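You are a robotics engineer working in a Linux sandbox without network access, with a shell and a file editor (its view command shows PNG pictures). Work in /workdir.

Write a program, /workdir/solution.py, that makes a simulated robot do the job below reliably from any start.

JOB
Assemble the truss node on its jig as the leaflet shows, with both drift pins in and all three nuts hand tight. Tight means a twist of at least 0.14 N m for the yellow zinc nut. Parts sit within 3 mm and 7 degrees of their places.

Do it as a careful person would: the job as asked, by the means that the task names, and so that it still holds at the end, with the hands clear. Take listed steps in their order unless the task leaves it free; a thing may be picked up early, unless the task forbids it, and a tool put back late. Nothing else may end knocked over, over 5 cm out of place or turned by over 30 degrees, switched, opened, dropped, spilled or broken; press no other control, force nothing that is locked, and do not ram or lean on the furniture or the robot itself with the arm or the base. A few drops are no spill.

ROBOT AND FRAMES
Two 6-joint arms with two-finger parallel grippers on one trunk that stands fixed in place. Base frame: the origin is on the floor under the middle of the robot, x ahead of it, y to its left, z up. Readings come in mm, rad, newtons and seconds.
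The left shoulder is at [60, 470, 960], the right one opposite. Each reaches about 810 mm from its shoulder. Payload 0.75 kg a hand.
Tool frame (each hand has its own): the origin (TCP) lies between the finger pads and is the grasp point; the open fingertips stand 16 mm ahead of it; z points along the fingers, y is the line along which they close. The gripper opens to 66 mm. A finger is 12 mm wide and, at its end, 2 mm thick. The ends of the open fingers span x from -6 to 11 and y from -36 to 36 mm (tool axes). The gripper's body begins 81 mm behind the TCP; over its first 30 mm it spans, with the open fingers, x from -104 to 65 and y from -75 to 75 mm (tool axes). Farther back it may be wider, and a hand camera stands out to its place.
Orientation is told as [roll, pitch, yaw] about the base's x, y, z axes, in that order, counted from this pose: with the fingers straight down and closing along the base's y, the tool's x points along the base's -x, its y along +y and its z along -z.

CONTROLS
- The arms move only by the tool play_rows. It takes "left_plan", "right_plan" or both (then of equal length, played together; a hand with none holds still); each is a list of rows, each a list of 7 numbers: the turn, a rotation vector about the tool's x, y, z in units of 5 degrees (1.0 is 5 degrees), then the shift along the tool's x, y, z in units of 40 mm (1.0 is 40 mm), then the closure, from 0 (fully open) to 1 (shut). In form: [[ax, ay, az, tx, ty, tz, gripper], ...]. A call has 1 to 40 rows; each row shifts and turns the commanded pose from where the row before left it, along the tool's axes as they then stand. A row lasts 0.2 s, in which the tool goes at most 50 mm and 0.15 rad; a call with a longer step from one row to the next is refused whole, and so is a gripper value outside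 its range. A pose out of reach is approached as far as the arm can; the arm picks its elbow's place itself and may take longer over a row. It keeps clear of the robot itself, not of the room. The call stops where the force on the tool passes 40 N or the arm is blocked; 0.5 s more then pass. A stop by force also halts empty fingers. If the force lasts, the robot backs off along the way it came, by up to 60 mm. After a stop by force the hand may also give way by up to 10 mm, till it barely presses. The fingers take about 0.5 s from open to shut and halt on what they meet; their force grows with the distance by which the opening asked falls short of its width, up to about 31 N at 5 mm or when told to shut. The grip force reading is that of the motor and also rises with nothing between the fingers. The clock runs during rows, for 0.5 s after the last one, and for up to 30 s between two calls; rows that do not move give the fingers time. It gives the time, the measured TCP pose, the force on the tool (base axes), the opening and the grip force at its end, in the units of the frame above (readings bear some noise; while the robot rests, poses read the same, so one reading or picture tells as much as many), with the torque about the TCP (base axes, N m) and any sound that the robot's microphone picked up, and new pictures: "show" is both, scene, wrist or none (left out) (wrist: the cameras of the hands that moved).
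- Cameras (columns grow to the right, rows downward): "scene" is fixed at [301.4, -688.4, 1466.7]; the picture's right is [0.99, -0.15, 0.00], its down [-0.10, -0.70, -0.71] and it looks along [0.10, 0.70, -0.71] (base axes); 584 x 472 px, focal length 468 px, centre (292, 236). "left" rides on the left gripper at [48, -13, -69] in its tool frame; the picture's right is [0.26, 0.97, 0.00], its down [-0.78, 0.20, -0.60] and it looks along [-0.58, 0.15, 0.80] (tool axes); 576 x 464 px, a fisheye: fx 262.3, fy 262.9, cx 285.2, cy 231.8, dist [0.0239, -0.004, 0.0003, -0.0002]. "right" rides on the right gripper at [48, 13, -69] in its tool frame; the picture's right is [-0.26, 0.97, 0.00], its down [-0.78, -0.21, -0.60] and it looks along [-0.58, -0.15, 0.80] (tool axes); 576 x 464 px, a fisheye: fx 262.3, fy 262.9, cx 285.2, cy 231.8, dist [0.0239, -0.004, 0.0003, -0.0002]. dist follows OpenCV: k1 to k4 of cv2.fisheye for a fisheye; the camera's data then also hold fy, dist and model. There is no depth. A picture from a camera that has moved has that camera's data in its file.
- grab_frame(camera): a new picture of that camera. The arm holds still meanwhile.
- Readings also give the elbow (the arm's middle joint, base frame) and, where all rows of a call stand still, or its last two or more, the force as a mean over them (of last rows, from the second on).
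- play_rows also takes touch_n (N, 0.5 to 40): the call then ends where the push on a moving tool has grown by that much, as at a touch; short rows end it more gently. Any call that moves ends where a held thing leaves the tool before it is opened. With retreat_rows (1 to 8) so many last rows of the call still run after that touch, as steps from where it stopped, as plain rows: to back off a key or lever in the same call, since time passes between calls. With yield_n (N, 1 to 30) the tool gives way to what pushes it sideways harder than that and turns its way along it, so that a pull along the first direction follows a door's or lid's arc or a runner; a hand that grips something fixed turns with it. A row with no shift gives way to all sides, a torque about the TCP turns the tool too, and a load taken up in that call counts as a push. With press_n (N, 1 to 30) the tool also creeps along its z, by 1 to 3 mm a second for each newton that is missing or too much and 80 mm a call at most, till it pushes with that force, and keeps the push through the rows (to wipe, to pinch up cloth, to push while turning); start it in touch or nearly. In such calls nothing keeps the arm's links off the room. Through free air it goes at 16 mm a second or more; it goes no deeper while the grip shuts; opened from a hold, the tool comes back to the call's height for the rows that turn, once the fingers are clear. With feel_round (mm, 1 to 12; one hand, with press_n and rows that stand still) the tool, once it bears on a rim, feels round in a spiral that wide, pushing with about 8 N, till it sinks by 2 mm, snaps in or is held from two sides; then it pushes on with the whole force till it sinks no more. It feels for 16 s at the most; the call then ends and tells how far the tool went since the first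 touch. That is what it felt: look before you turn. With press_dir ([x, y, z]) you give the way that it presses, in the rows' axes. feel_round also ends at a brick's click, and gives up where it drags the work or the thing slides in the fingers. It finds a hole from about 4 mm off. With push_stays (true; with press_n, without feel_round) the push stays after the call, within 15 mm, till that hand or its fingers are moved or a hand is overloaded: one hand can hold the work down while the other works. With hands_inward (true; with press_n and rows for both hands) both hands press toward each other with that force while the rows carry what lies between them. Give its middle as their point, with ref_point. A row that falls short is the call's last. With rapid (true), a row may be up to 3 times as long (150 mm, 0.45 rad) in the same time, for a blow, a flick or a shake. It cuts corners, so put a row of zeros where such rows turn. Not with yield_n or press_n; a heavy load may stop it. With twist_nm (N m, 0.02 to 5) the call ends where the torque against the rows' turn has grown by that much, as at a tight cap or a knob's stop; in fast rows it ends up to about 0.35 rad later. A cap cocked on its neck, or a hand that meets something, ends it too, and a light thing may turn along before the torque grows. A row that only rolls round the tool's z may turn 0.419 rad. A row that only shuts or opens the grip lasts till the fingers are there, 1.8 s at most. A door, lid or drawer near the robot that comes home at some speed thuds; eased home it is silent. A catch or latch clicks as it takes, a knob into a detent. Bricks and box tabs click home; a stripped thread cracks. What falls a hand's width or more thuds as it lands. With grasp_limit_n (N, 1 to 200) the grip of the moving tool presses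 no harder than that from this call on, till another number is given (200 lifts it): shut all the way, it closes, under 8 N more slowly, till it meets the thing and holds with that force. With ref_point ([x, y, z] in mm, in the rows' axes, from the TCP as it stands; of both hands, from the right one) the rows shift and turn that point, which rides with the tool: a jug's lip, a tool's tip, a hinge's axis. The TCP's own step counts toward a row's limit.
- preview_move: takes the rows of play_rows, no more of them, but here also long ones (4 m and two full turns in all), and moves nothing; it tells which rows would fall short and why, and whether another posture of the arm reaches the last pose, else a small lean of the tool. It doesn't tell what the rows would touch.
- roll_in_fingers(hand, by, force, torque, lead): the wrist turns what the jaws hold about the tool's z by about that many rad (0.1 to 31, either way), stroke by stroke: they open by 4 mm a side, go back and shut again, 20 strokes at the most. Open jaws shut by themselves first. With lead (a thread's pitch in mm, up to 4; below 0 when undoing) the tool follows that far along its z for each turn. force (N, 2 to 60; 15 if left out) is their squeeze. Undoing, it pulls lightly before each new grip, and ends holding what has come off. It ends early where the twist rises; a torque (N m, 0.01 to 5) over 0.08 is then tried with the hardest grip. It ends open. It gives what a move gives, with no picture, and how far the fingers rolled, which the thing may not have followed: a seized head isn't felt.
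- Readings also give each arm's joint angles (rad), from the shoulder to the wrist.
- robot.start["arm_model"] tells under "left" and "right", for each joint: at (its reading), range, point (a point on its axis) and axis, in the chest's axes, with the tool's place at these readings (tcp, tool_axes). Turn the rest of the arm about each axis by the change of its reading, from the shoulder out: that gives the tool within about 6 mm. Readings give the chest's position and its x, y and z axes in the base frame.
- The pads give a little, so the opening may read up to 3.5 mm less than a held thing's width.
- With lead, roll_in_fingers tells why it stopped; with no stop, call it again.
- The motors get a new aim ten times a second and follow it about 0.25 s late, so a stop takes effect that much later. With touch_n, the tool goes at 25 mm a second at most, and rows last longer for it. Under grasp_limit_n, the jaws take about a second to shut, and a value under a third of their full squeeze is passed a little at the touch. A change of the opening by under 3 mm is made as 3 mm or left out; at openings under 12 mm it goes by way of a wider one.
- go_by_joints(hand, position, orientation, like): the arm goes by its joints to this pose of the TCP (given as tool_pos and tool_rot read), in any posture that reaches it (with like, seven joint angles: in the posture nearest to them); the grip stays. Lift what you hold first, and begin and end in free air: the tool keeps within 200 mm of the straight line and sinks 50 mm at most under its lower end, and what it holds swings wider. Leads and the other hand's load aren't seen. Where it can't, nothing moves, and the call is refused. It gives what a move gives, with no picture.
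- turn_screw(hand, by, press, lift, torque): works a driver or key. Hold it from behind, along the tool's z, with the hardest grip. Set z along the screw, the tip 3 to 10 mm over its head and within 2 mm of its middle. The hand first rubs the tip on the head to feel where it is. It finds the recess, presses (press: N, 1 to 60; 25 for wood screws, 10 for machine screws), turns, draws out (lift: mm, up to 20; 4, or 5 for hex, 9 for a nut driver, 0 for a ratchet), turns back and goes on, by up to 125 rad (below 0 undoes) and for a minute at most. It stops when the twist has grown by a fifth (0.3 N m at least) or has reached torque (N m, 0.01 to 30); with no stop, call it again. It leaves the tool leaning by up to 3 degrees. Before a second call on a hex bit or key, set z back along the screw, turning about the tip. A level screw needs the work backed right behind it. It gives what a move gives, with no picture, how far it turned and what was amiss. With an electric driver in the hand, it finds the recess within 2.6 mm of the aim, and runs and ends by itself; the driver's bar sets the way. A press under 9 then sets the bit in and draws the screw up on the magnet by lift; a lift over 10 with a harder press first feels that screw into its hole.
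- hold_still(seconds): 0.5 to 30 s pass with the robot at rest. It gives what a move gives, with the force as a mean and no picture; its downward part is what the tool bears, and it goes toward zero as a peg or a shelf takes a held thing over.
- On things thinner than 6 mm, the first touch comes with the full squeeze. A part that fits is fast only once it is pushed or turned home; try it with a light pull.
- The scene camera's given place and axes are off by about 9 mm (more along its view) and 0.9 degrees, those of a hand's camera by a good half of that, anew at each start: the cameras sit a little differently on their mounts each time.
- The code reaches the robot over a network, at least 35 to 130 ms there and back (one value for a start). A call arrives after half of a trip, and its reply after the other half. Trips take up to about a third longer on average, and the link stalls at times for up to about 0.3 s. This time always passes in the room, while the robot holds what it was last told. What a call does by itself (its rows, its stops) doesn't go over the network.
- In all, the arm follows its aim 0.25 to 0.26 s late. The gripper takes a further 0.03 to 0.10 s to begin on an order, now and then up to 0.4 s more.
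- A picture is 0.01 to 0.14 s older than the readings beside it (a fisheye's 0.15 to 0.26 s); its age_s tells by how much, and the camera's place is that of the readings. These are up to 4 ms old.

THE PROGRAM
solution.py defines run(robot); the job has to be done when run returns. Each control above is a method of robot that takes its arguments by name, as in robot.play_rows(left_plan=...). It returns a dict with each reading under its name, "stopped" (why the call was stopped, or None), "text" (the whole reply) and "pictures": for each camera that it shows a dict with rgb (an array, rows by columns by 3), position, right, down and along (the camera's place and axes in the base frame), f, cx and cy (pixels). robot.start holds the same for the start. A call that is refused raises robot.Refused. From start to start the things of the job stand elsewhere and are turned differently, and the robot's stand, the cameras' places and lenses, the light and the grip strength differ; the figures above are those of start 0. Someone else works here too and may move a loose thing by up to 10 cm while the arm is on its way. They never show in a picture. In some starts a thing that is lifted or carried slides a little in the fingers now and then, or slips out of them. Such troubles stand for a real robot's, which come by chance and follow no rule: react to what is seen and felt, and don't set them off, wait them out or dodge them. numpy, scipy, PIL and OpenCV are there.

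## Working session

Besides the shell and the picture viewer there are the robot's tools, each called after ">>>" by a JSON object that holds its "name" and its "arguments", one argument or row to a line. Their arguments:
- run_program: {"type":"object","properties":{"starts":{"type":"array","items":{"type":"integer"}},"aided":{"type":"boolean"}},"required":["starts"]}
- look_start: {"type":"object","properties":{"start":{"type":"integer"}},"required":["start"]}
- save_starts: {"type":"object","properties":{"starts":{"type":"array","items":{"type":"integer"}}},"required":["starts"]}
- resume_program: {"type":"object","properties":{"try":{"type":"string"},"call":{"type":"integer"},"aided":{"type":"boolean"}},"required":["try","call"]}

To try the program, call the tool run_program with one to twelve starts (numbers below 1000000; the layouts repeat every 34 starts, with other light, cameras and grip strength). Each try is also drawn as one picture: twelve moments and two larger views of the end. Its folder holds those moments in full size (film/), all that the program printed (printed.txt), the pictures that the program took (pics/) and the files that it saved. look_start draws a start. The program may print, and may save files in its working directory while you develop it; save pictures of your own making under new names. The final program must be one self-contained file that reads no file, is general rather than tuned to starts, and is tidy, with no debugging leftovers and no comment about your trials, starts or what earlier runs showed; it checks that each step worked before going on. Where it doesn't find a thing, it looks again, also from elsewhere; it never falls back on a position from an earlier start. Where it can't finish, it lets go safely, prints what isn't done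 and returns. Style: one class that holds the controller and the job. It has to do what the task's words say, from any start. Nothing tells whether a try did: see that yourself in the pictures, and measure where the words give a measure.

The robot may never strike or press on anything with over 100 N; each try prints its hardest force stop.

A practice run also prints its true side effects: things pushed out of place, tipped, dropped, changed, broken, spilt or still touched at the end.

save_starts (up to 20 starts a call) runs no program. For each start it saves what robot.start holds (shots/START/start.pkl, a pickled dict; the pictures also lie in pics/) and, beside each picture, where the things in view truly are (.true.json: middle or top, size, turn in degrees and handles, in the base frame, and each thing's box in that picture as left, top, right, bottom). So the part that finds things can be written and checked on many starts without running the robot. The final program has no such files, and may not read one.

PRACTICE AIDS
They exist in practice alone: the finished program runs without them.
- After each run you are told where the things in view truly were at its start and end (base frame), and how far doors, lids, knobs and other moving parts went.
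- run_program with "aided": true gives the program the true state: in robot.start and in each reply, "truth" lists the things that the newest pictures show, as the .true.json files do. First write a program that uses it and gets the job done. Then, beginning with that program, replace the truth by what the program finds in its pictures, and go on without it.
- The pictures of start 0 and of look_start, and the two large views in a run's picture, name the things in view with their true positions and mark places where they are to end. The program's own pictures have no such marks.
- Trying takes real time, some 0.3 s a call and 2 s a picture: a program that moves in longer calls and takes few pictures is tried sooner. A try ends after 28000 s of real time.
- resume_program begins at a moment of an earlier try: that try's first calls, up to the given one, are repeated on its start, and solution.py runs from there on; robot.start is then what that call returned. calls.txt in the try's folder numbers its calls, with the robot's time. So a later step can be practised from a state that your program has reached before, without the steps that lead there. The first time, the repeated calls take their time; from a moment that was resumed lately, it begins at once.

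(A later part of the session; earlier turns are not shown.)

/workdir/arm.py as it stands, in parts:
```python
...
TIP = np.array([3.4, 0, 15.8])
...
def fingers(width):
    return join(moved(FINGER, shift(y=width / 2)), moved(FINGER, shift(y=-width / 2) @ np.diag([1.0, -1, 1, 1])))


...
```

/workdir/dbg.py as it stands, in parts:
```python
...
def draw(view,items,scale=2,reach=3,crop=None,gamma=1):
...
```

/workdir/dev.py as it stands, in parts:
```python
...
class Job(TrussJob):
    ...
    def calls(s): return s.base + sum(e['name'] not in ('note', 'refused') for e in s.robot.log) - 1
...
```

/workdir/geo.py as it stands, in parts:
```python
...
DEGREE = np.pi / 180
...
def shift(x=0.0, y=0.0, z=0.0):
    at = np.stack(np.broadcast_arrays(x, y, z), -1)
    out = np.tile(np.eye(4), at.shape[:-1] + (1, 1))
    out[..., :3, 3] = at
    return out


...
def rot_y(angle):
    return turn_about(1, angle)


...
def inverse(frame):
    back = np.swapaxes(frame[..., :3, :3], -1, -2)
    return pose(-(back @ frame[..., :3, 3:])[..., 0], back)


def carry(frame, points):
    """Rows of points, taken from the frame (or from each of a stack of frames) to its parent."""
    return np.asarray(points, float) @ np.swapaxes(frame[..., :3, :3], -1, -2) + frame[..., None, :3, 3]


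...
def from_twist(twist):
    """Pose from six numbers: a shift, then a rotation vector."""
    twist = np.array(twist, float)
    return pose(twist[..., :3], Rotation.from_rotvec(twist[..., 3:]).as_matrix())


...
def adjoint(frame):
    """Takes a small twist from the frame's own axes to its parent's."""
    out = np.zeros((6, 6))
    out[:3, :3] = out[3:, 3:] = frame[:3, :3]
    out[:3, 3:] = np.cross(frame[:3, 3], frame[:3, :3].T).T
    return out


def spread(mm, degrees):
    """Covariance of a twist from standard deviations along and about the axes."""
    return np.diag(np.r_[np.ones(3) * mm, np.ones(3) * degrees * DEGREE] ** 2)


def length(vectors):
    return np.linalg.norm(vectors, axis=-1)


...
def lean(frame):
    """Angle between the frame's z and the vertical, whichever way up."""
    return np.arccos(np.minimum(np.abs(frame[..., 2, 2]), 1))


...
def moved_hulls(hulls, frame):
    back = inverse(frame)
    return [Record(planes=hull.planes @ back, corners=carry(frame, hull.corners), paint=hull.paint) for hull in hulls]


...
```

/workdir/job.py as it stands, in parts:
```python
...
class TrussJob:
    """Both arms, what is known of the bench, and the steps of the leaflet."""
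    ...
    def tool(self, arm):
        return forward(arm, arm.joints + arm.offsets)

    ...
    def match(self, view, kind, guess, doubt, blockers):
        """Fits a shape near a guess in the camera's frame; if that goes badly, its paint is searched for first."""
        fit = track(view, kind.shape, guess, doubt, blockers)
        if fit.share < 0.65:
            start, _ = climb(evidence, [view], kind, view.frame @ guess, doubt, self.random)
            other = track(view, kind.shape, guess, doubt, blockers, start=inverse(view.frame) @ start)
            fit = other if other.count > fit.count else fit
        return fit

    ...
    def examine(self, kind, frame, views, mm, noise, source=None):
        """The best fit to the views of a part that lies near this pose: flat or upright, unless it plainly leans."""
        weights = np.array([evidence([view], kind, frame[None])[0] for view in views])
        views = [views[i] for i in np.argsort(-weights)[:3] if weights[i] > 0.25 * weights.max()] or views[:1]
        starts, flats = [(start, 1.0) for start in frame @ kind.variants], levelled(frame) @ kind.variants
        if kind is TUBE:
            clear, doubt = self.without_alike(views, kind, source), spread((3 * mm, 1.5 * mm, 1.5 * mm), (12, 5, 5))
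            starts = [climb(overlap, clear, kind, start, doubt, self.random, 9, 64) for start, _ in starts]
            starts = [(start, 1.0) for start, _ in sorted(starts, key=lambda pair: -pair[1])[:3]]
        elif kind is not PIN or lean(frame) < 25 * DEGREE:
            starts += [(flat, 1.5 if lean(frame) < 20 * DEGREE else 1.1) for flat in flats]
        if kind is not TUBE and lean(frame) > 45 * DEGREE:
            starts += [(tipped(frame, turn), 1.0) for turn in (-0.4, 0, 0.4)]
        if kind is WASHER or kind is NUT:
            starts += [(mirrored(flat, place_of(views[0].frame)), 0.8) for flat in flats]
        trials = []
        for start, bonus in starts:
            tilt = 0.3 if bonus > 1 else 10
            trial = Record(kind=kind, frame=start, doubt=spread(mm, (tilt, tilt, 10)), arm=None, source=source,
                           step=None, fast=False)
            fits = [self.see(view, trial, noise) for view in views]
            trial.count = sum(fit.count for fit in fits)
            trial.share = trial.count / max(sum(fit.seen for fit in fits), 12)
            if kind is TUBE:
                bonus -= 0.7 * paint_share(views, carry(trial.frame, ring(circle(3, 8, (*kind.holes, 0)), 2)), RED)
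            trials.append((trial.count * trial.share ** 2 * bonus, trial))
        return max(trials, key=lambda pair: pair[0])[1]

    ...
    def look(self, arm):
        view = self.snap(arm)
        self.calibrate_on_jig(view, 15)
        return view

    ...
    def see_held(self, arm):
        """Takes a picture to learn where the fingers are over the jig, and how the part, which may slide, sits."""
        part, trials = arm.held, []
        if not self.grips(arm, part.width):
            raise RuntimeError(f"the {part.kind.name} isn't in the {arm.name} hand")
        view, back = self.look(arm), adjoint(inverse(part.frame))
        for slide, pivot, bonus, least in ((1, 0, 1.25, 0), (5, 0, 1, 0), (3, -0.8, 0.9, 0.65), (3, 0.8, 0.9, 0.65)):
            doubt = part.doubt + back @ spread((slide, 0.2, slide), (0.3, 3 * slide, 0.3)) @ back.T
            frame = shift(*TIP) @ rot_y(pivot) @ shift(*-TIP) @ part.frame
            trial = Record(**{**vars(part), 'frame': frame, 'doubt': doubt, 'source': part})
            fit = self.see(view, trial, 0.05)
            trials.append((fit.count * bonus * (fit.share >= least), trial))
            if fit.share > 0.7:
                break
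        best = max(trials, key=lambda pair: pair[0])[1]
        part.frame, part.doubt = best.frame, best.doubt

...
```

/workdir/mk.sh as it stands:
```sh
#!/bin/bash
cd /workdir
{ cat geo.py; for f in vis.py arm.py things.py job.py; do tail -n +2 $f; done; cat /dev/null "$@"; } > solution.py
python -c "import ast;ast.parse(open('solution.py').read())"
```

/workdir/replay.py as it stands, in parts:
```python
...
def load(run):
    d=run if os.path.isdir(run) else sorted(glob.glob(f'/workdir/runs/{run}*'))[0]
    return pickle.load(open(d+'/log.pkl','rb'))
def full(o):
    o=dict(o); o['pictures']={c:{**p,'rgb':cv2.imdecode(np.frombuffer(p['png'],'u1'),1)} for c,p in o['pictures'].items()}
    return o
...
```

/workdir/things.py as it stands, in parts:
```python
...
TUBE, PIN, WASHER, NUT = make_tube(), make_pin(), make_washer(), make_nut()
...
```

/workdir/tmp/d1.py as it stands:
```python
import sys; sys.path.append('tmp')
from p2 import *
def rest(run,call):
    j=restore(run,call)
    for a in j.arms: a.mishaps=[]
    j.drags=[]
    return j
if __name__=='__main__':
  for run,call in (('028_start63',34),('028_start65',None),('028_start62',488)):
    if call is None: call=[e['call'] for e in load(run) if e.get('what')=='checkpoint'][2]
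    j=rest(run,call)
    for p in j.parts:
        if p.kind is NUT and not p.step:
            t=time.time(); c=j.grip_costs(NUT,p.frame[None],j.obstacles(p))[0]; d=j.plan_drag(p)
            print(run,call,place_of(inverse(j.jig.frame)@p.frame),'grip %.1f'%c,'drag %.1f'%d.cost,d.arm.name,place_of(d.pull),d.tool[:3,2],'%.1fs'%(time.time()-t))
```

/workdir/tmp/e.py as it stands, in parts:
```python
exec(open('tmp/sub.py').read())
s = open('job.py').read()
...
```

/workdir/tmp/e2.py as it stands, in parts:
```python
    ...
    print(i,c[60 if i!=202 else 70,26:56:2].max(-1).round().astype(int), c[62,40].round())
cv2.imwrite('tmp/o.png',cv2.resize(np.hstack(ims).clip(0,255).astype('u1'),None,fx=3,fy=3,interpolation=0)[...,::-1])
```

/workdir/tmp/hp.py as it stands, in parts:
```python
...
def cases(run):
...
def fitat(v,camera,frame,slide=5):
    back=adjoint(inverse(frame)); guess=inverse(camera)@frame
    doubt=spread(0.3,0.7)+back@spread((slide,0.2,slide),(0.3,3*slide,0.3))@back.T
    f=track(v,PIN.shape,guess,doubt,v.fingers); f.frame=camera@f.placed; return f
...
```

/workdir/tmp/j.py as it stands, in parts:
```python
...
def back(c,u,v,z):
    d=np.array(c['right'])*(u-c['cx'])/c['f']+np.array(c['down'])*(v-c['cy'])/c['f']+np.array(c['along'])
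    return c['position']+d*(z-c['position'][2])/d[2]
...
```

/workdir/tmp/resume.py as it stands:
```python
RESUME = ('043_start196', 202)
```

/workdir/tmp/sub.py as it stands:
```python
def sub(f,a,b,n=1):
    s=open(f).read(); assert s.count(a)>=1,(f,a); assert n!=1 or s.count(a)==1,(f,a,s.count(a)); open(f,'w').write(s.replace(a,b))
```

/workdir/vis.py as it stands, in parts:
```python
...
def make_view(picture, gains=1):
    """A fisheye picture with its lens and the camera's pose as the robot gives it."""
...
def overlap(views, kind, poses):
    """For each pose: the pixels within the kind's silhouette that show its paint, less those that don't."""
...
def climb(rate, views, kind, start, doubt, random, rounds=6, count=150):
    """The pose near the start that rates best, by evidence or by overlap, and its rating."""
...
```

```bash
cd /workdir && cat > tmp/hp3.py <<'E'
import sys; sys.path.append('tmp')
from hp import *
ims=[]
for run,idx in (('043_start196',(185,190,430,433)),('045_start196',(49,52))):
    for i,by,v,camera,e in cases(run):
        if i in idx:
            res=[]
            for along in (-30,-20,-10,0,10,20,30):
                for pivot in (-0.6,-0.4,-0.2,0,0.2,0.4,0.6):
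                    f=fitat(v,camera,shift(*TIP)@rot_y(pivot)@shift(*-TIP)@e['frame']@shift(z=along),3)
                    res.append((f.count,along,pivot,f))
            res.sort(key=lambda r:-r[0])
            def ends(fr): return carry(fr,[(0,0,-42.5),(0,0,42.5)])[:,[0,2]].round(0).ravel()
            print(run,i,'logged',ends(e['frame']))
            for c,a,p,f in res[:6]: print('   ',a,p,'%.0f %.2f'%(c,f.share),ends(f.frame))
            im=draw(v,[(PIN.shape,res[0][3].placed)],1.5,crop=None,gamma=0.6); cv2.putText(im,str(i),(5,20),0,0.7,(255,255,255),2); ims.append(im[100:,200:700])
cv2.imwrite('tmp/o.png',np.vstack([np.hstack(ims[:3]),np.hstack(ims[3:])]))
E
python tmp/hp3.py; python show.py 043_start196 176 192 -v | cut -c1-200
```

```text
043_start196 185 logged [ 25.  60.  -7. -18.]
    -20 -0.6 64 0.65 [26. 79.  5. -3.]
    -20 -0.4 62 0.64 [30. 80.  3. -0.]
    -20 -0.2 62 0.64 [30. 81.  2.  0.]
    -20 0 59 0.60 [34. 80.  1.  2.]
    -20 0.4 55 0.56 [37. 80. -0.  3.]
    -20 0.2 54 0.55 [36. 80.  0.  3.]
043_start196 190 logged [ 26.  61.  -7. -17.]
    -20 -0.4 53 0.54 [30. 80.  3. -1.]
    -20 -0.6 52 0.54 [27. 79.  5. -3.]
    -20 -0.2 51 0.53 [31. 80.  2.  0.]
    -20 0.2 45 0.46 [39. 79. -0.  3.]
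    -20 0 45 0.46 [39. 78.  0.  3.]
    -20 0.4 40 0.42 [43. 76. -1.  4.]
043_start196 430 logged [ 15.  59.  -2. -24.]
    -20 -0.4 24 0.25 [12. 78.  8. -7.]
    0 0 24 0.30 [ 15.  58.  -1. -25.]
    -20 -0.2 23 0.24 [12. 79.  7. -5.]
    0 0.2 22 0.29 [ 15.  58.  -3. -25.]
    0 -0.2 22 0.27 [ 15.  59.   1. -25.]
    -10 -0.2 21 0.23 [ 13.  69.   5. -15.]
043_start196 433 logged [ 15.  57.   1. -26.]
    10 -0.2 39 0.50 [ 16.  52.   0. -32.]
    0 0.2 37 0.47 [ 16.  53.  -2. -30.]
    -10 -0.4 37 0.41 [ 13.  64.   5. -21.]
    -10 -0.2 36 0.40 [ 13.  65.   5. -20.]
    -10 0 36 0.41 [ 13.  65.   4. -20.]
    0 -0.4 34 0.40 [ 15.  57.   3. -27.]
045_start196 49 logged [  8.  60.  -4. -24.]
    10 -0.2 41 0.59 [ 10.  52.  -5. -32.]
    -10 0 40 0.55 [  6.  67.  -2. -17.]
    -10 -0.2 39 0.48 [  6.  68.   1. -17.]
    10 0 39 0.57 [ 11.  51.  -7. -32.]
    0 0 37 0.55 [  8.  60.  -4. -25.]
    10 0.2 36 0.56 [ 11.  51.  -9. -32.]
045_start196 52 logged [  8.  60.  -4. -24.]
    10 0 35 0.51 [ 11.  50.  -8. -33.]
    10 -0.2 35 0.50 [ 11.  51.  -5. -32.]
    0 0 34 0.51 [  8.  59.  -4. -25.]
    -10 0 33 0.45 [  6.  67.  -2. -18.]
    -10 -0.2 33 0.41 [  6.  68.   0. -17.]
    10 0.2 31 0.48 [ 11.  50.  -9. -33.]
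   jig v176 share 0.80 n 24 change [ 0.3  -0.07  0.07] [ 0.02  0.05 -0.03]
   inspect drift pin v176 share 0.89 n 58 change [-0.01 -0.09  0.09] at [517.07 133.72 794.5 ] onjig [159.1  159.03  54.58] yaw 45.2 lean 0.3
== right drift pin call 176 index 176
   plan drift pin held False right cost 0.06 -> right drift pin [ 137.89 -137.89   54.5 ] toolz [ 0.19  0.28 -0.94] took 0.3
177 go_by_joints hover/travel/set_aim/jump 0 t 312.2 right [511.8, 136.1, 878.1] w 66.0 F [1.1, 0.9, -3.3] 
178 play_rows travel/follow/follow/play 21 t 317.0 right [478.7, -365.8, 866.4] w 66.0 F [-0.4, -0.1, 2.9] 
   jig v179 share 0.82 n 118 change [ 1.13  0.25 -0.06] [-0.01  0.14 -0.04]
   inspect drift pin v179 share 0.87 n 58 change [-0.46 -0.49 -2.62] at [ 468.98 -368.65  793.18] onjig [ 116.16 -343.79   53.15] yaw 56.5 lean 0.0
   plan drift pin held False right cost 0.07 -> right drift pin [ 137.89 -137.89   54.5 ] toolz [ 0.19  0.28 -0.94] took 0.3
180 play_rows go/follow/follow/play 7 t 319.6 right [477.3, -367.6, 842.7] w 23.0 F [1.2, 0.0, 2.3] 
   go close_in miss [-0.28 -0.11  0.8 ] turn [-0.22 -0.06  0.11] z 838.6
181 go_by_joints go/follow/follow/jump 0 t 320.5 right [478.4, -367.3, 831.1] w 23.0 F [0.1, 0.0, 2.3] 
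   go settle miss [0.76 0.44 1.27] turn [-0.14  0.03  0.06] z 826.6
182 play_rows go/follow/follow/play 7 t 322.5 right [476.5, -368.1, 817.9] w 23.0 F [0.5, 0.1, 2.2] 
   go straddle miss [-1.11  0.13  0.2 ] turn [-0.14  0.   -0.2 ] z 814.6
183 play_rows move/pick/set_fingers/play 2 t 323.7 right [476.7, -368.3, 817.7] w 12.1 F [-0.8, -1.5, 4.5] 
184 play_rows go/follow/follow/play 9 t 326.1 right [476.9, -366.3, 867.1] w 12.1 F [0.3, 0.0, -5.0] 
   go lift miss [ 0.29  0.41 -1.  ] turn [ 0.05  0.14 -0.11] z 864.6
   jig v185 share 0.73 n 372 change [-0.15  0.01 -0.11] [-0.02 -0.02 -0.05]
   held drift pin v185 share 0.45 n 30 change [1.2  0.05 0.67] [-0.6   2.51  0.07] w 12.1
   plan drift pin held True right cost 0.02 -> right drift pin [ 137.89 -137.89   54.5 ] toolz [ 0. -0.  1.] took 0.0
186 go_by_joints place/travel/set_aim/jump 0 t 327.4 right [477.1, -366.2, 867.6] w 12.1 F [1.3, -0.4, -4.6] 
187 play_rows travel/follow/follow/play 16 t 331.2 right [497.3, -153.8, 880.1] w 12.1 F [-0.3, 0.3, 2.3] 
   jig v188 share 0.76 n 480 change [-0.26  0.36 -0.29] [-0.04 -0.03  0.03]
   held drift pin v188 share 0.10 n 7 change [0.35 0.08 0.48] [ 0.05 -0.34 -0.18] w 12.1
189 play_rows go/follow/follow/play 5 t 333.3 right [498.3, -153.3, 875.3] w 12.1 F [-0.6, -0.4, 8.9] 
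   go place miss [1.6  1.98 8.39] turn [-0.15 -1.02  0.03] z 862.8
   jig v190 share 0.77 n 473 change [-0.05 -0.02 -0.14] [ 0.01 -0.   -0.01]
   held drift pin v190 share 0.14 n 10 change [0.33 0.08 0.73] [ 0.12  0.68 -0.11] w 12.1
191 go_by_joints go/follow/follow/jump 0 t 334.5 right [504.5, -150.9, 875.0] w 12.1 F [0.0, 0.3, 15.6] 
   go settle miss [ 8.1   4.79 17.25] turn [-0.11 -2.26  0.24] z 853.6
192 go_by_joints go/follow/follow/jump 0 t 335.3 right [503.7, -151.7, 872.1] w 12.2 F [1.3, -0.1, 20.0] 
   go settle miss [ 7.37  4.   14.35] turn [-0.07 -2.46  0.08] z 853.6
```

View /workdir/tmp/o.png

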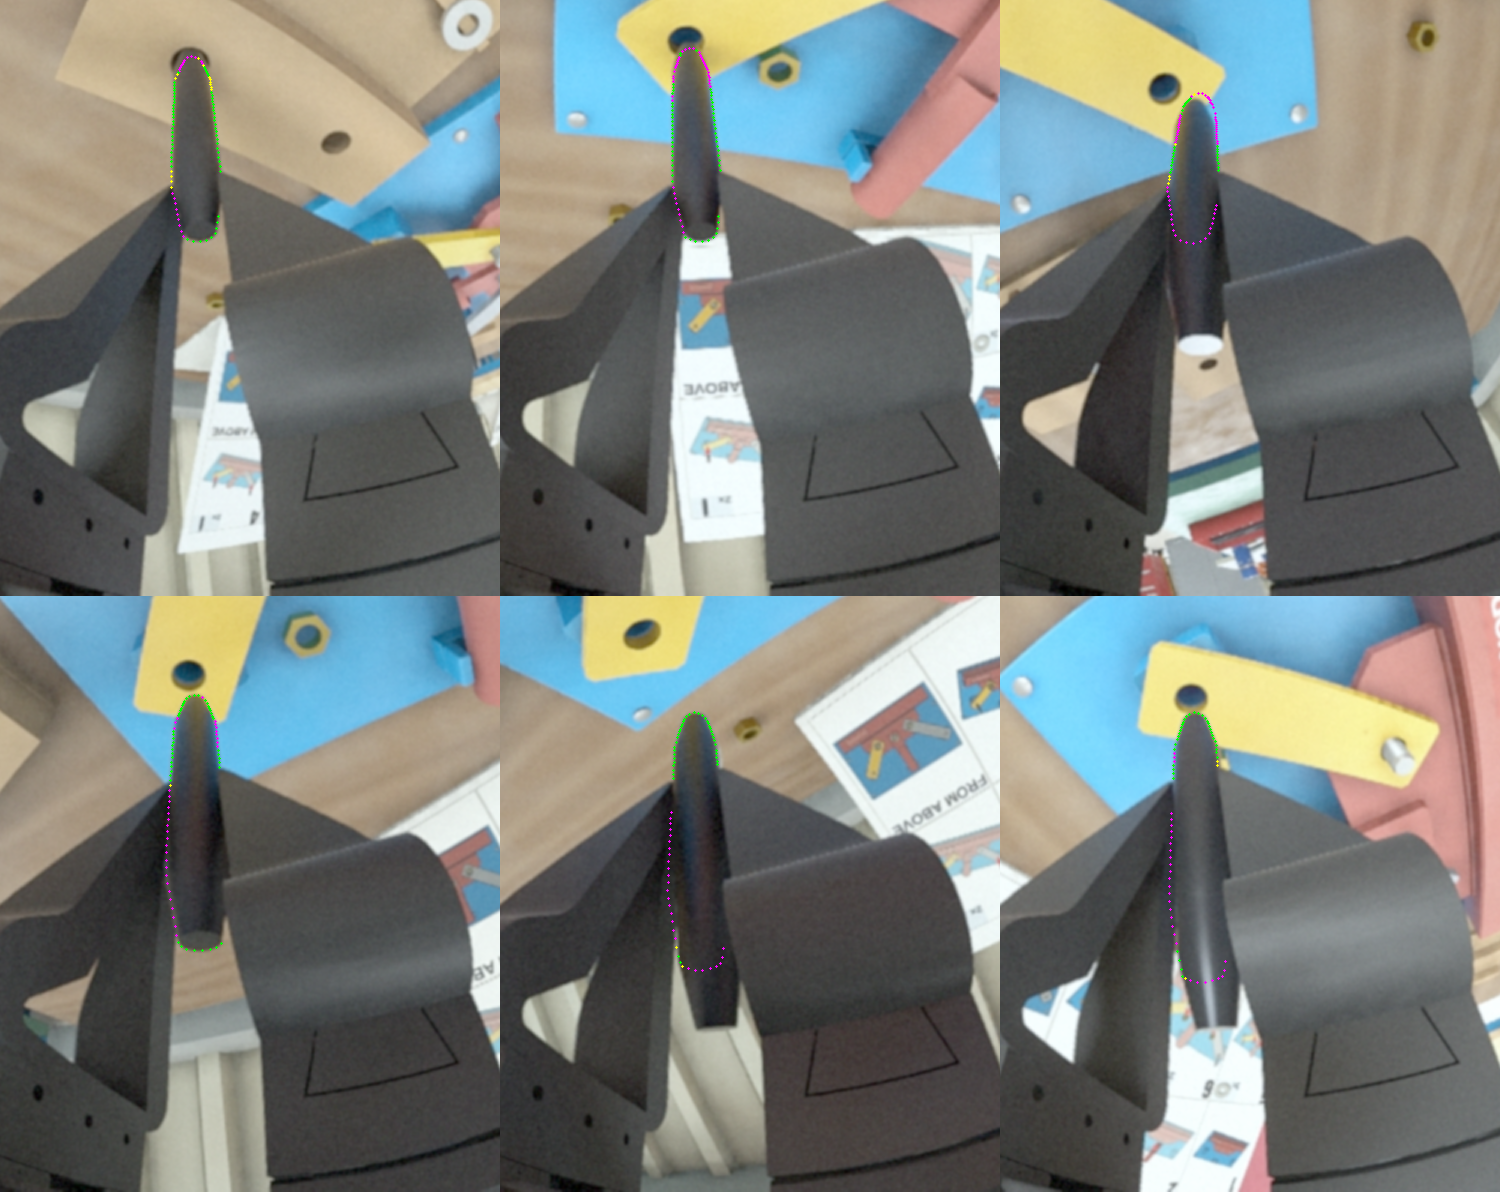

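```bash
cd /workdir && cat > tmp/hp4.py <<'E'
import sys; sys.path.append('tmp')
from hp import *
def ends(fr): return carry(fr,[(0,0,-42.5),(0,0,42.5)])[:,[0,2]].round(0).ravel()
ims=[]
for run,idx in (('043_start196',(162,185,190,430,433)),('045_start196',(49,52,141))):
    for i,by,v,camera,e in cases(run):
        if i in idx:
            v.frame=camera; fr=e['frame']; back=adjoint(inverse(fr))
            print(run,i,'logged',ends(fr),'overlap %.0f'%overlap([v],PIN,fr[None])[0])
            for rate,name in ((overlap,'overlap'),(evidence,'evidence')):
              for rep in range(3):
                t=time.time()
                doubt=back@spread((12,0.3,12),(0.3,20,0.3))@back.T
                s,sc=climb(rate,[v],PIN,fr,doubt,rng,9,64)
                f=fitat(v,camera,s,3)
                print('   ',name,'%.2f'%sc,ends(s),'-> %.0f %.2f'%(f.count,f.share),ends(f.frame),'%.1fs'%(time.time()-t))
                if rate is overlap and rep==0:
                    im=draw(v,[(PIN.shape,f.placed)],1.5,crop=None,gamma=0.6); cv2.putText(im,str(i),(205,120),0,0.7,(255,255,255),2); ims.append(im[100:,200:700])
cv2.imwrite('tmp/o.png',np.vstack([np.hstack(ims[:4]),np.hstack(ims[4:])]))
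E
python tmp/hp4.py
```

```text
043_start196 162 logged [ 57.  42. -16.  -2.] overlap 4664
    overlap 4777.59 [ 56.  49. -14.   2.] -> 71 0.84 [ 57.  46. -15.   0.] 0.0s
    overlap 4765.07 [ 56.  49. -13.   1.] -> 72 0.85 [ 57.  47. -14.  -1.] 0.0s
    overlap 4774.48 [ 56.  50. -13.   1.] -> 72 0.86 [ 57.  47. -14.  -0.] 0.0s
    evidence 0.65 [ 60.  51. -10.   2.] -> 69 0.82 [ 57.  49. -11.  -2.] 0.0s
    evidence 0.65 [59. 50. -9. -1.] -> 70 0.82 [ 57.  48. -11.  -4.] 0.0s
    evidence 0.65 [60. 51. -8. -1.] -> 71 0.83 [ 57.  47. -11.  -4.] 0.0s
043_start196 185 logged [ 25.  60.  -7. -18.] overlap 1177
    overlap 2220.54 [29. 83.  1.  3.] -> 67 0.70 [30. 82.  1.  2.] 0.0s
    overlap 2244.37 [29. 85. -0.  5.] -> 67 0.72 [30. 83.  0.  3.] 0.0s
    overlap 2230.41 [28. 85. -1.  5.] -> 68 0.72 [30. 83.  0.  3.] 0.0s
    evidence 0.62 [34. 72.  4. -8.] -> 51 0.53 [30. 77.  1. -3.] 0.0s
    evidence 0.63 [30. 76.  4. -5.] -> 62 0.64 [30. 81.  2.  1.] 0.0s
    evidence 0.61 [32. 77.  2. -3.] -> 63 0.66 [30. 81.  2.  1.] 0.0s
043_start196 190 logged [ 26.  61.  -7. -17.] overlap 1086
    overlap 1991.01 [25. 86.  1.  5.] -> 32 0.35 [27. 83.  1.  3.] 0.0s
    overlap 1944.26 [38. 82. -4.  9.] -> 32 0.35 [39. 82. -4.  8.] 0.0s
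    overlap 1899.24 [38. 80. -1.  5.] -> 45 0.47 [39. 79. -1.  4.] 0.0s
    evidence 0.56 [ 25.  73.   8. -10.] -> 37 0.39 [25. 74.  4. -8.] 0.0s
    evidence 0.59 [ 28.  66.  -6. -12.] -> 35 0.42 [ 27.  67.  -5. -12.] 0.0s
    evidence 0.58 [ 26.  71.   5. -11.] -> 41 0.44 [25. 72.  1. -9.] 0.0s
043_start196 430 logged [ 15.  59.  -2. -24.] overlap 2116
    overlap 2249.88 [  9.  58.   2. -27.] -> 24 0.30 [ 15.  58.  -1. -26.] 0.0s
    overlap 2305.24 [  8.  62.  -4. -22.] -> 15 0.21 [ 14.  61.  -5. -22.] 0.0s
    overlap 2289.72 [ 10.  58.   1. -27.] -> 22 0.28 [ 15.  58.  -1. -26.] 0.0s
    evidence 0.70 [ 11.  63.   4. -22.] -> 22 0.27 [ 14.  60.   4. -24.] 0.0s
    evidence 0.74 [ 11.  47.  -1. -37.] -> 16 0.21 [ 12.  49.   0. -35.] 0.0s
    evidence 0.75 [ 11.  48.  -2. -36.] -> 17 0.22 [ 13.  50.  -1. -34.] 0.0s
043_start196 433 logged [ 15.  57.   1. -26.] overlap 2260
    overlap 2631.68 [ 13.  53.   0. -31.] -> 39 0.49 [ 16.  52.  -0. -31.] 0.0s
    overlap 2662.95 [ 12.  56.  -4. -28.] -> 37 0.48 [ 16.  55.  -4. -28.] 0.0s
    overlap 2669.62 [ 11.  56.  -3. -28.] -> 26 0.34 [ 15.  55.  -4. -28.] 0.0s
    evidence 0.77 [ 10.  47.  -1. -37.] -> 19 0.26 [ 16.  48.  -7. -34.] 0.0s
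    evidence 0.78 [ 12.  47.  -1. -37.] -> 27 0.35 [ 17.  50.  -4. -33.] 0.0s
    evidence 0.77 [ 12.  47.  -1. -37.] -> 19 0.25 [ 16.  49.  -6. -33.] 0.0s
045_start196 49 logged [  8.  60.  -4. -24.] overlap 2420
    overlap 3583.35 [ 10.  42. -17. -39.] -> 22 0.37 [ 11.  41. -17. -39.] 0.0s
    overlap 3626.36 [ 12.  40. -12. -41.] -> 44 0.65 [ 14.  40. -14. -40.] 0.0s
    overlap 3534.67 [  9.  43. -15. -39.] -> 23 0.39 [ 11.  41. -16. -39.] 0.0s
    evidence 0.62 [  5.  63.  -0. -21.] -> 37 0.54 [  7.  63.  -2. -22.] 0.0s
    evidence 0.62 [  4.  63.   0. -22.] -> 37 0.52 [  7.  62.  -3. -22.] 0.0s
    evidence 0.62 [  4.  62.   2. -23.] -> 39 0.56 [  8.  60.  -2. -24.] 0.0s
045_start196 52 logged [  8.  60.  -4. -24.] overlap 1879
    overlap 2140.42 [  8.  48. -10. -35.] -> 33 0.50 [ 12.  48. -10. -34.] 0.0s
    overlap 2142.57 [ 10.  45. -11. -37.] -> 36 0.52 [ 13.  44. -11. -38.] 0.0s
    overlap 2135.97 [  7.  53. -16. -29.] -> 25 0.37 [ 11.  52. -16. -28.] 0.0s
    evidence 0.63 [  3.  61.   2. -23.] -> 34 0.49 [  8.  60.  -2. -24.] 0.0s
    evidence 0.63 [  3.  62.   1. -23.] -> 33 0.48 [  8.  61.  -2. -23.] 0.0s
    evidence 0.67 [  2.  64.   1. -20.] -> 32 0.44 [  7.  64.  -2. -21.] 0.0s
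045_start196 141 logged [ 39.  43. -25. -13.] overlap 3523
    overlap 3663.25 [ 37.  47. -27. -10.] -> 61 0.84 [ 39.  45. -26. -10.] 0.0s
    overlap 3664.01 [ 37.  44. -26. -13.] -> 64 0.87 [ 39.  43. -26. -12.] 0.0s
    overlap 3680.70 [ 37.  47. -24. -12.] -> 63 0.85 [ 39.  46. -24. -11.] 0.0s
    evidence 0.78 [ 38.  57.  -5. -16.] -> 54 0.66 [ 38.  56. -12. -13.] 0.0s
    evidence 0.78 [ 38.  55.  -8. -16.] -> 50 0.63 [ 38.  55. -15. -12.] 0.0s
    evidence 0.78 [ 38.  57.  -4. -17.] -> 58 0.72 [ 38.  54. -12. -15.] 0.0s
```

View /workdir/tmp/o.png

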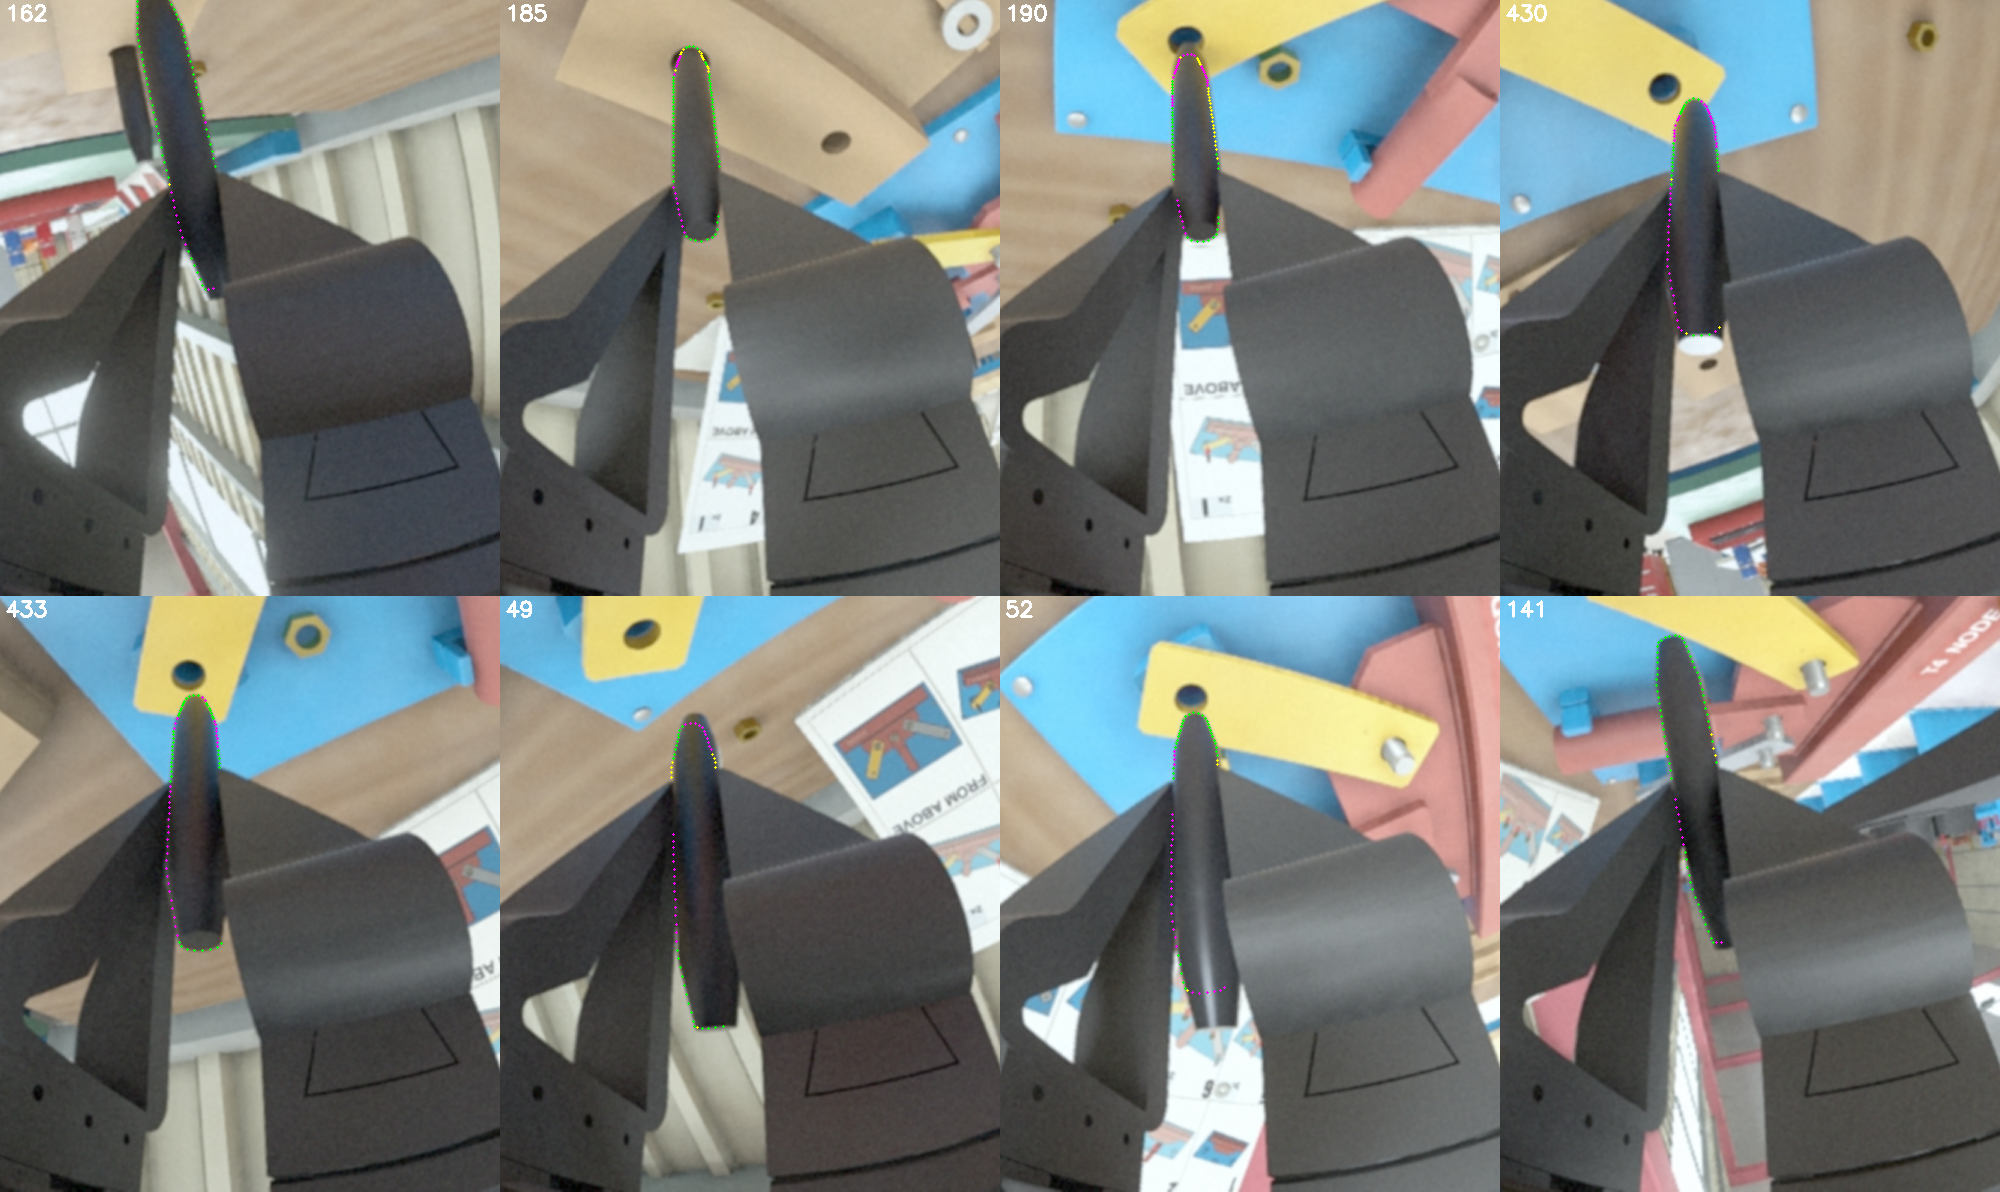

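```bash
cd /workdir && python - <<'E'
exec(open('tmp/sub.py').read())
sub('job.py', '''        view, back = self.look(arm), adjoint(inverse(part.frame))
        for slide, pivot, bonus, least in ((1, 0, 1.25, 0), (5, 0, 1, 0), (3, -0.8, 0.9, 0.65), (3, 0.8, 0.9, 0.65)):
            doubt = part.doubt + back @ spread((slide, 0.2, slide), (0.3, 3 * slide, 0.3)) @ back.T
            frame = shift(*TIP) @ rot_y(pivot) @ shift(*-TIP) @ part.frame
            trial = Record(**{**vars(part), 'frame': frame, 'doubt': doubt, 'source': part})
''', '''        view, tool, back = self.look(arm), self.tool(arm), adjoint(inverse(part.frame))

        def after_sliding(mm):
            return part.doubt + back @ spread((mm, 0.2, mm), (0.3, min(3 * mm, 20), 0.3)) @ back.T

        starts = [(part.frame, 1, 1.25, 0), (part.frame, 5, 1, 0)]
        starts += [(shift(*TIP) @ rot_y(pivot) @ shift(*-TIP) @ part.frame, 3, 0.9, 0.65) for pivot in (-0.8, 0.8)]
        for _ in range(3 * (part.kind is PIN)):
            slid, _ = climb(overlap, [view], PIN, tool @ part.frame, after_sliding(12), self.random, 9, 64)
            starts.append((inverse(tool) @ slid, 3, 0.95, 0.5))
        for frame, slide, bonus, least in starts:
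            trial = Record(**{**vars(part), 'frame': frame, 'doubt': after_sliding(slide), 'source': part})
''')
E
cat > tmp/hp5.py <<'E'
import sys; sys.path.append('tmp')
from d1 import *
def ends(fr): return carry(fr,[(0,0,-42.5),(0,0,42.5)])[:,[0,2]].round(0).ravel()
for run in sys.argv[1:]:
  for d in sorted(glob.glob(f'runs/{run}*')):
    log=load(d); calls=[e for e in log if e['name']!='note']; jn={e['view']:e for e in log if e.get('what')=='jig'}; j=None
    for e in log:
        if e.get('what')=='checkpoint': cp=e['call']; j=None
        if e.get('what')=='held' and e['kind']=='drift pin':
            i=e['view']; n=jn[i]
            if j is None:
                j=rest(d[5:],cp); j.parts=[p for p in j.parts if p.kind is not PIN]; 
            arm=j.arms[n['arm']=='right']; arm.camera=n['camera']; arm.width=e['width']
            v=make_view(full(calls[i]['o'])['pictures'][arm.name],arm.gains); v.arm=arm; v.frame=j.jig.frame@inverse(n['jig'])@n['frame']; v.width=e['width']; v.fingers=moved_hulls(fingers(v.width).hulls,inverse(arm.camera))
            j.look=lambda a: v; j.tool=lambda a: v.frame@inverse(arm.camera)
            before=inverse(from_twist(e['change']))@e['frame']
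            arm.held=Record(kind=PIN,frame=before,doubt=spread(0.5,1),arm=arm,width=12.6,source=None)
            TrussJob.see_held(j,arm); dd=length(carry(arm.held.frame,PIN.ends)-carry(e['frame'],PIN.ends)).max()
            by=[s for s in calls[i]['stack'] if s in('pick','place','enter')][-1]
            print(d[5:],i,by,'%.1f'%dd,ends(e['frame']),ends(arm.held.frame),'<<<' if dd>3 else '',flush=True)
E
cat tmp/p2.py | head -20; (python tmp/hp5.py 042 043 045 > tmp/hp1.txt &  python tmp/hp5.py 037 039 > tmp/hp2.txt; wait); cat tmp/hp1.txt tmp/hp2.txt | wc -l;  cat tmp/hp1.txt tmp/hp2.txt | grep '<<<'
```

```text
from replay import *
import io
exec(open('dev.py').read().split('class Logged')[0])
def restore(run, call=None):
    log=load(run); e=next(e for e in log if e.get('what')=='checkpoint' and (call is None or e['call']==call))
    j=TrussJob(Replay(log)); vars(j).update(Loader(io.BytesIO(e['state'])).load()); return j
if __name__=='__main__':
  for run in ('019_start20','019_start11'):
    j=restore(run); t=next(p for p in j.parts if p.kind is TUBE); print(run, t.frame.round(2), j.jig.frame[:3,3], [(b.kind is LEAFLET, b.frame[:3,3].round(), heading(b.frame)) for b in j.furniture])
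    print([x for x in truth(int(run[9:])) if 'tube' in x['name'] or 'rest' in x['name']])
    for arm in j.arms:
        for name,f in (('src',t.frame),('dst',j.jig.frame@make_steps()[0].frame)):
            a=j.holds(arm,TUBE,f[None],TUBE.grips)[0][0]; b=j.holds(arm,TUBE,f[None],TUBE.grips,j.obstacles(t))[0][0]
            print(arm.name,name,np.isfinite(a).sum(),a.min(),np.isfinite(b).sum(),b.min())
433
043_start196 185 pick 24.3 [ 25.  60.  -7. -18.] [34. 83. -1.  5.] <<<
043_start196 188 place 23.6 [ 25.  61.  -7. -18.] [30. 84. -1.  5.] <<<
043_start196 190 enter 23.7 [ 26.  61.  -7. -17.] [36. 82. -3.  6.] <<<
045_start196 49 pick 12.1 [  8.  60.  -4. -24.] [ 12.  48.  -7. -35.] <<<
045_start196 57 enter 18.2 [  9.  59.  -5. -25.] [ 14.  40. -18. -39.] <<<
```

```bash
cd /workdir && python - <<'E'
exec(open('tmp/sub.py').read())
sub('job.py', '''        if kind is WASHER or kind is NUT:
            starts += [(mirrored''', '''        if kind is PIN and lean(frame) > 10 * DEGREE:
            starts += [(frame @ shift(z=along), 0.9) for along in (-24, -12, 12, 24)]
        if kind is WASHER or kind is NUT:
            starts += [(mirrored''')
E
cat > tmp/hp6.py <<'E'
import sys; sys.path.append('tmp')
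from d1 import *
def ends(j,fr): return carry(inverse(j.jig.frame)@fr,[(0,0,-42.5),(0,0,42.5)]).round(0).ravel()
for run in sys.argv[1:]:
  for d in sorted(glob.glob(f'runs/{run}*')):
    log=load(d); calls=[e for e in log if e['name']!='note']; jn={e['view']:e for e in log if e.get('what')=='jig'}; j=None
    for e in log:
        if e.get('what')=='checkpoint': cp=e['call']; j=None
        if e.get('what')=='inspect' and e['kind']=='drift pin' and lean(e['frame'])>10*DEGREE and e['share']>0.45:
            i=e['view']; n=jn[i]
            if j is None:
                j=rest(d[5:],cp); j.parts=[p for p in j.parts if p.kind is not PIN]; 
            arm=j.arms[n['arm']=='right']; arm.camera=n['camera']; arm.held=None
            v=make_view(full(calls[i]['o'])['pictures'][arm.name],arm.gains); v.arm=arm; v.frame=j.jig.frame@inverse(n['jig'])@n['frame']; v.width=66; v.fingers=moved_hulls(fingers(v.width).hulls,inverse(arm.camera))
            fr=j.jig.frame@e['onjig']; p=j.examine(PIN,fr,[v],4,0.15)
            print(d[5:],i,'%.2f %.0f'%(e['share'],e['count']),ends(j,fr),'-> %.2f %.0f'%(p.share,p.count),ends(j,p.frame),flush=True)
E
python tmp/hp6.py 037 039 042 043 045
```

```text
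037_start197 163 0.90 94 [ 29. 162.  60. -31. 101.  59.] -> 0.90 93 [ 28. 162.  60. -31. 101.  59.]
037_start199 229 0.96 99 [ 33. 182.  58. -27. 122.  58.] -> 0.97 101 [ 34. 183.  58. -27. 123.  58.]
037_start201 254 0.82 85 [  41. -165.   59.  -37. -132.   60.] -> 0.82 85 [  41. -165.   59.  -37. -132.   61.]
037_start233 287 0.95 99 [  31. -179.   60.  -28. -118.   55.] -> 0.95 99 [  31. -179.   60.  -28. -118.   55.]
037_start235 200 0.91 95 [  46. -106.   58.  -39. -106.   61.] -> 0.92 95 [  46. -106.   58.  -39. -105.   62.]
039_start171 134 0.95 99 [  41. -164.   59.  -38. -131.   60.] -> 0.95 99 [  41. -164.   59.  -38. -131.   60.]
039_start172 161 0.95 98 [  41. -164.   59.  -38. -131.   60.] -> 0.95 98 [  41. -164.   59.  -38. -131.   61.]
039_start173 160 1.00 104 [ 32. 142.  58. -29.  82.  60.] -> 1.00 104 [ 32. 142.  58. -29.  82.  61.]
039_start174 142 0.95 99 [ 32. 161.  58. -28. 101.  62.] -> 0.95 99 [ 32. 161.  58. -28. 101.  62.]
039_start178 136 0.96 100 [  44. -148.   59.  -41. -149.   60.] -> 0.96 100 [  44. -148.   58.  -41. -149.   60.]
039_start178 158 0.92 95 [-43. 151.  58.  42. 151.  62.] -> 0.92 95 [-43. 151.  58.  42. 150.  63.]
039_start179 154 1.00 104 [ 32. 159.  58. -28. 100.  61.] -> 1.00 104 [ 32. 159.  58. -28. 100.  61.]
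039_start181 170 0.91 95 [  44. -108.   58.  -41. -108.   58.] -> 0.93 96 [  44. -109.   58.  -41. -108.   59.]
042_start182 161 0.91 94 [  42. -125.   58.  -37.  -93.   61.] -> 0.91 94 [  42. -125.   59.  -37.  -93.   62.]
042_start183 140 0.85 88 [ 30. 141.  58. -29.  81.  60.] -> 0.85 89 [ 30. 141.  58. -29.  81.  60.]
042_start184 171 0.84 87 [  44. -109.   58.  -41. -110.   60.] -> 0.85 88 [  44. -109.   58.  -41. -110.   61.]
042_start186 138 0.93 97 [ 32. 140.  58. -29.  81.  60.] -> 0.93 97 [ 32. 140.  58. -29.  81.  60.]
042_start188 142 0.94 98 [ 28. 104.  58. -31.  43.  59.] -> 0.94 98 [ 28. 104.  58. -31.  43.  59.]
042_start189 140 0.99 103 [ 31. 144.  58. -29.  84.  59.] -> 0.99 103 [ 31. 144.  58. -29.  84.  59.]
042_start191 155 0.97 101 [ 30. 185.  58. -30. 125.  59.] -> 0.97 101 [ 30. 185.  58. -30. 125.  59.]
042_start192 177 0.92 95 [ 40. 128.  59. -38.  95.  61.] -> 0.92 95 [ 40. 128.  59. -38.  95.  61.]
042_start193 138 0.95 98 [-29.  81.  59.  31.  21.  58.] -> 0.94 98 [-29.  81.  59.  30.  21.  59.]
042_start193 154 0.95 99 [ 24.  16.  58. -35.  77.  59.] -> 0.95 99 [ 24.  16.  58. -35.  77.  59.]
043_start194 153 0.97 101 [ 33. 181.  58. -28. 122.  60.] -> 0.99 103 [ 34. 181.  58. -27. 122.  60.]
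043_start195 213 0.94 98 [  42. -163.   59.  -36. -130.   61.] -> 0.95 98 [  42. -163.   59.  -36. -130.   62.]
043_start196 238 0.56 9 [ 109. -267.    2.  104. -250.   85.] -> 0.84 51 [ 103. -276.   17.  106. -239.   94.]
043_start196 256 0.58 38 [ 126. -355.   14.   98. -319.   86.] -> 0.62 49 [ 123. -351.   26.   93. -313.   95.]
043_start196 289 0.82 41 [ 110. -260.    9.   97. -274.   92.] -> 0.83 60 [ 106. -264.   32.   94. -279.  115.]
043_start196 304 0.56 32 [ 114. -276.    5.   90. -246.   81.] -> 0.79 34 [ 116. -279.    7.   89. -245.   80.]
043_start196 316 0.83 44 [ 114. -339.   12.  124. -358.   94.] -> 0.83 44 [ 114. -339.   12.  125. -358.   94.]
043_start196 319 0.80 41 [ 110. -331.   15.  129. -372.   87.] -> 0.80 41 [ 110. -331.   15.  129. -372.   87.]
043_start196 343 0.81 42 [ 115. -272.   14.   84. -247.   89.] -> 0.82 53 [ 111. -268.   25.   80. -243.   99.]
043_start196 358 0.83 43 [ 113. -270.   11.   89. -253.   91.] -> 0.83 60 [ 106. -265.   34.   82. -248.  114.]
043_start196 373 0.82 42 [  99. -266.    9.  113. -257.   93.] -> 1.00 45 [  93. -265.  -11.  111. -261.   72.]
043_start196 376 0.60 39 [  92. -272.   12.  124. -247.   86.] -> 0.68 60 [ 101. -266.   33.  134. -238.  107.]
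043_start196 391 0.82 41 [ 119. -256.   12.   83. -280.   85.] -> 0.83 60 [ 107. -262.   32.   75. -289.  107.]
043_start196 406 0.82 42 [ 114. -337.    9.  124. -359.   91.] -> 0.82 40 [ 114. -337.    9.  124. -360.   90.]
043_start196 409 0.59 38 [ 112. -333.   11.  128. -367.   87.] -> 0.82 40 [ 109. -331.   12.  129. -367.   87.]
043_start196 424 0.67 49 [ 144. -132.   23.  122. -153.  103.] -> 0.73 64 [ 142. -133.   32.  120. -156.  111.]
043_start200 156 0.97 100 [ 32. 183.  57. -28. 122.  60.] -> 0.97 101 [ 32. 183.  57. -28. 122.  60.]
043_start203 144 0.97 100 [-32.  98.  59.  28.  37.  59.] -> 0.96 100 [-32.  98.  58.  27.  37.  60.]
043_start213 138 0.97 100 [ 32. 160.  58. -29. 100.  60.] -> 0.97 101 [ 32. 160.  58. -28. 100.  60.]
043_start231 161 0.96 100 [ 31. 161.  59. -29. 101.  60.] -> 0.96 100 [ 31. 161.  59. -29. 101.  60.]
043_start267 250 0.90 94 [  31. -180.   59.  -28. -119.   54.] -> 0.89 93 [  31. -180.   59.  -28. -119.   54.]
043_start269 195 0.97 101 [  43. -162.   58.  -35. -129.   60.] -> 0.97 101 [  43. -162.   58.  -35. -129.   60.]
045_start196 9 0.47 23 [ 117. -255.   10.   84. -267.   88.] -> 0.83 60 [ 107. -265.   31.   76. -265.  111.]
045_start196 26 0.62 44 [ 127. -352.   19.   91. -321.   90.] -> 0.82 46 [ 129. -352.   20.   91. -321.   89.]
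045_start196 41 0.65 42 [ 151. -134.   16.  117. -145.   93.] -> 0.87 77 [ 142. -137.   37.  110. -150.  114.]
045_start196 72 0.62 42 [ 107. -263.   12.   97. -274.   95.] -> 0.83 60 [ 105. -265.   36.   92. -283.  118.]
045_start196 75 0.60 40 [ 109. -257.   13.   92. -287.   91.] -> 0.82 32 [ 113. -250.    3.   94. -284.   79.]
045_start196 127 0.85 70 [176.   1.  17. 186. -84.  19.] -> 0.84 70 [175.   1.  17. 186. -83.  19.]
```

```bash
cd /workdir && awk 'length>120' job.py; ./mk.sh dev.py
```

```text
(no output)
```

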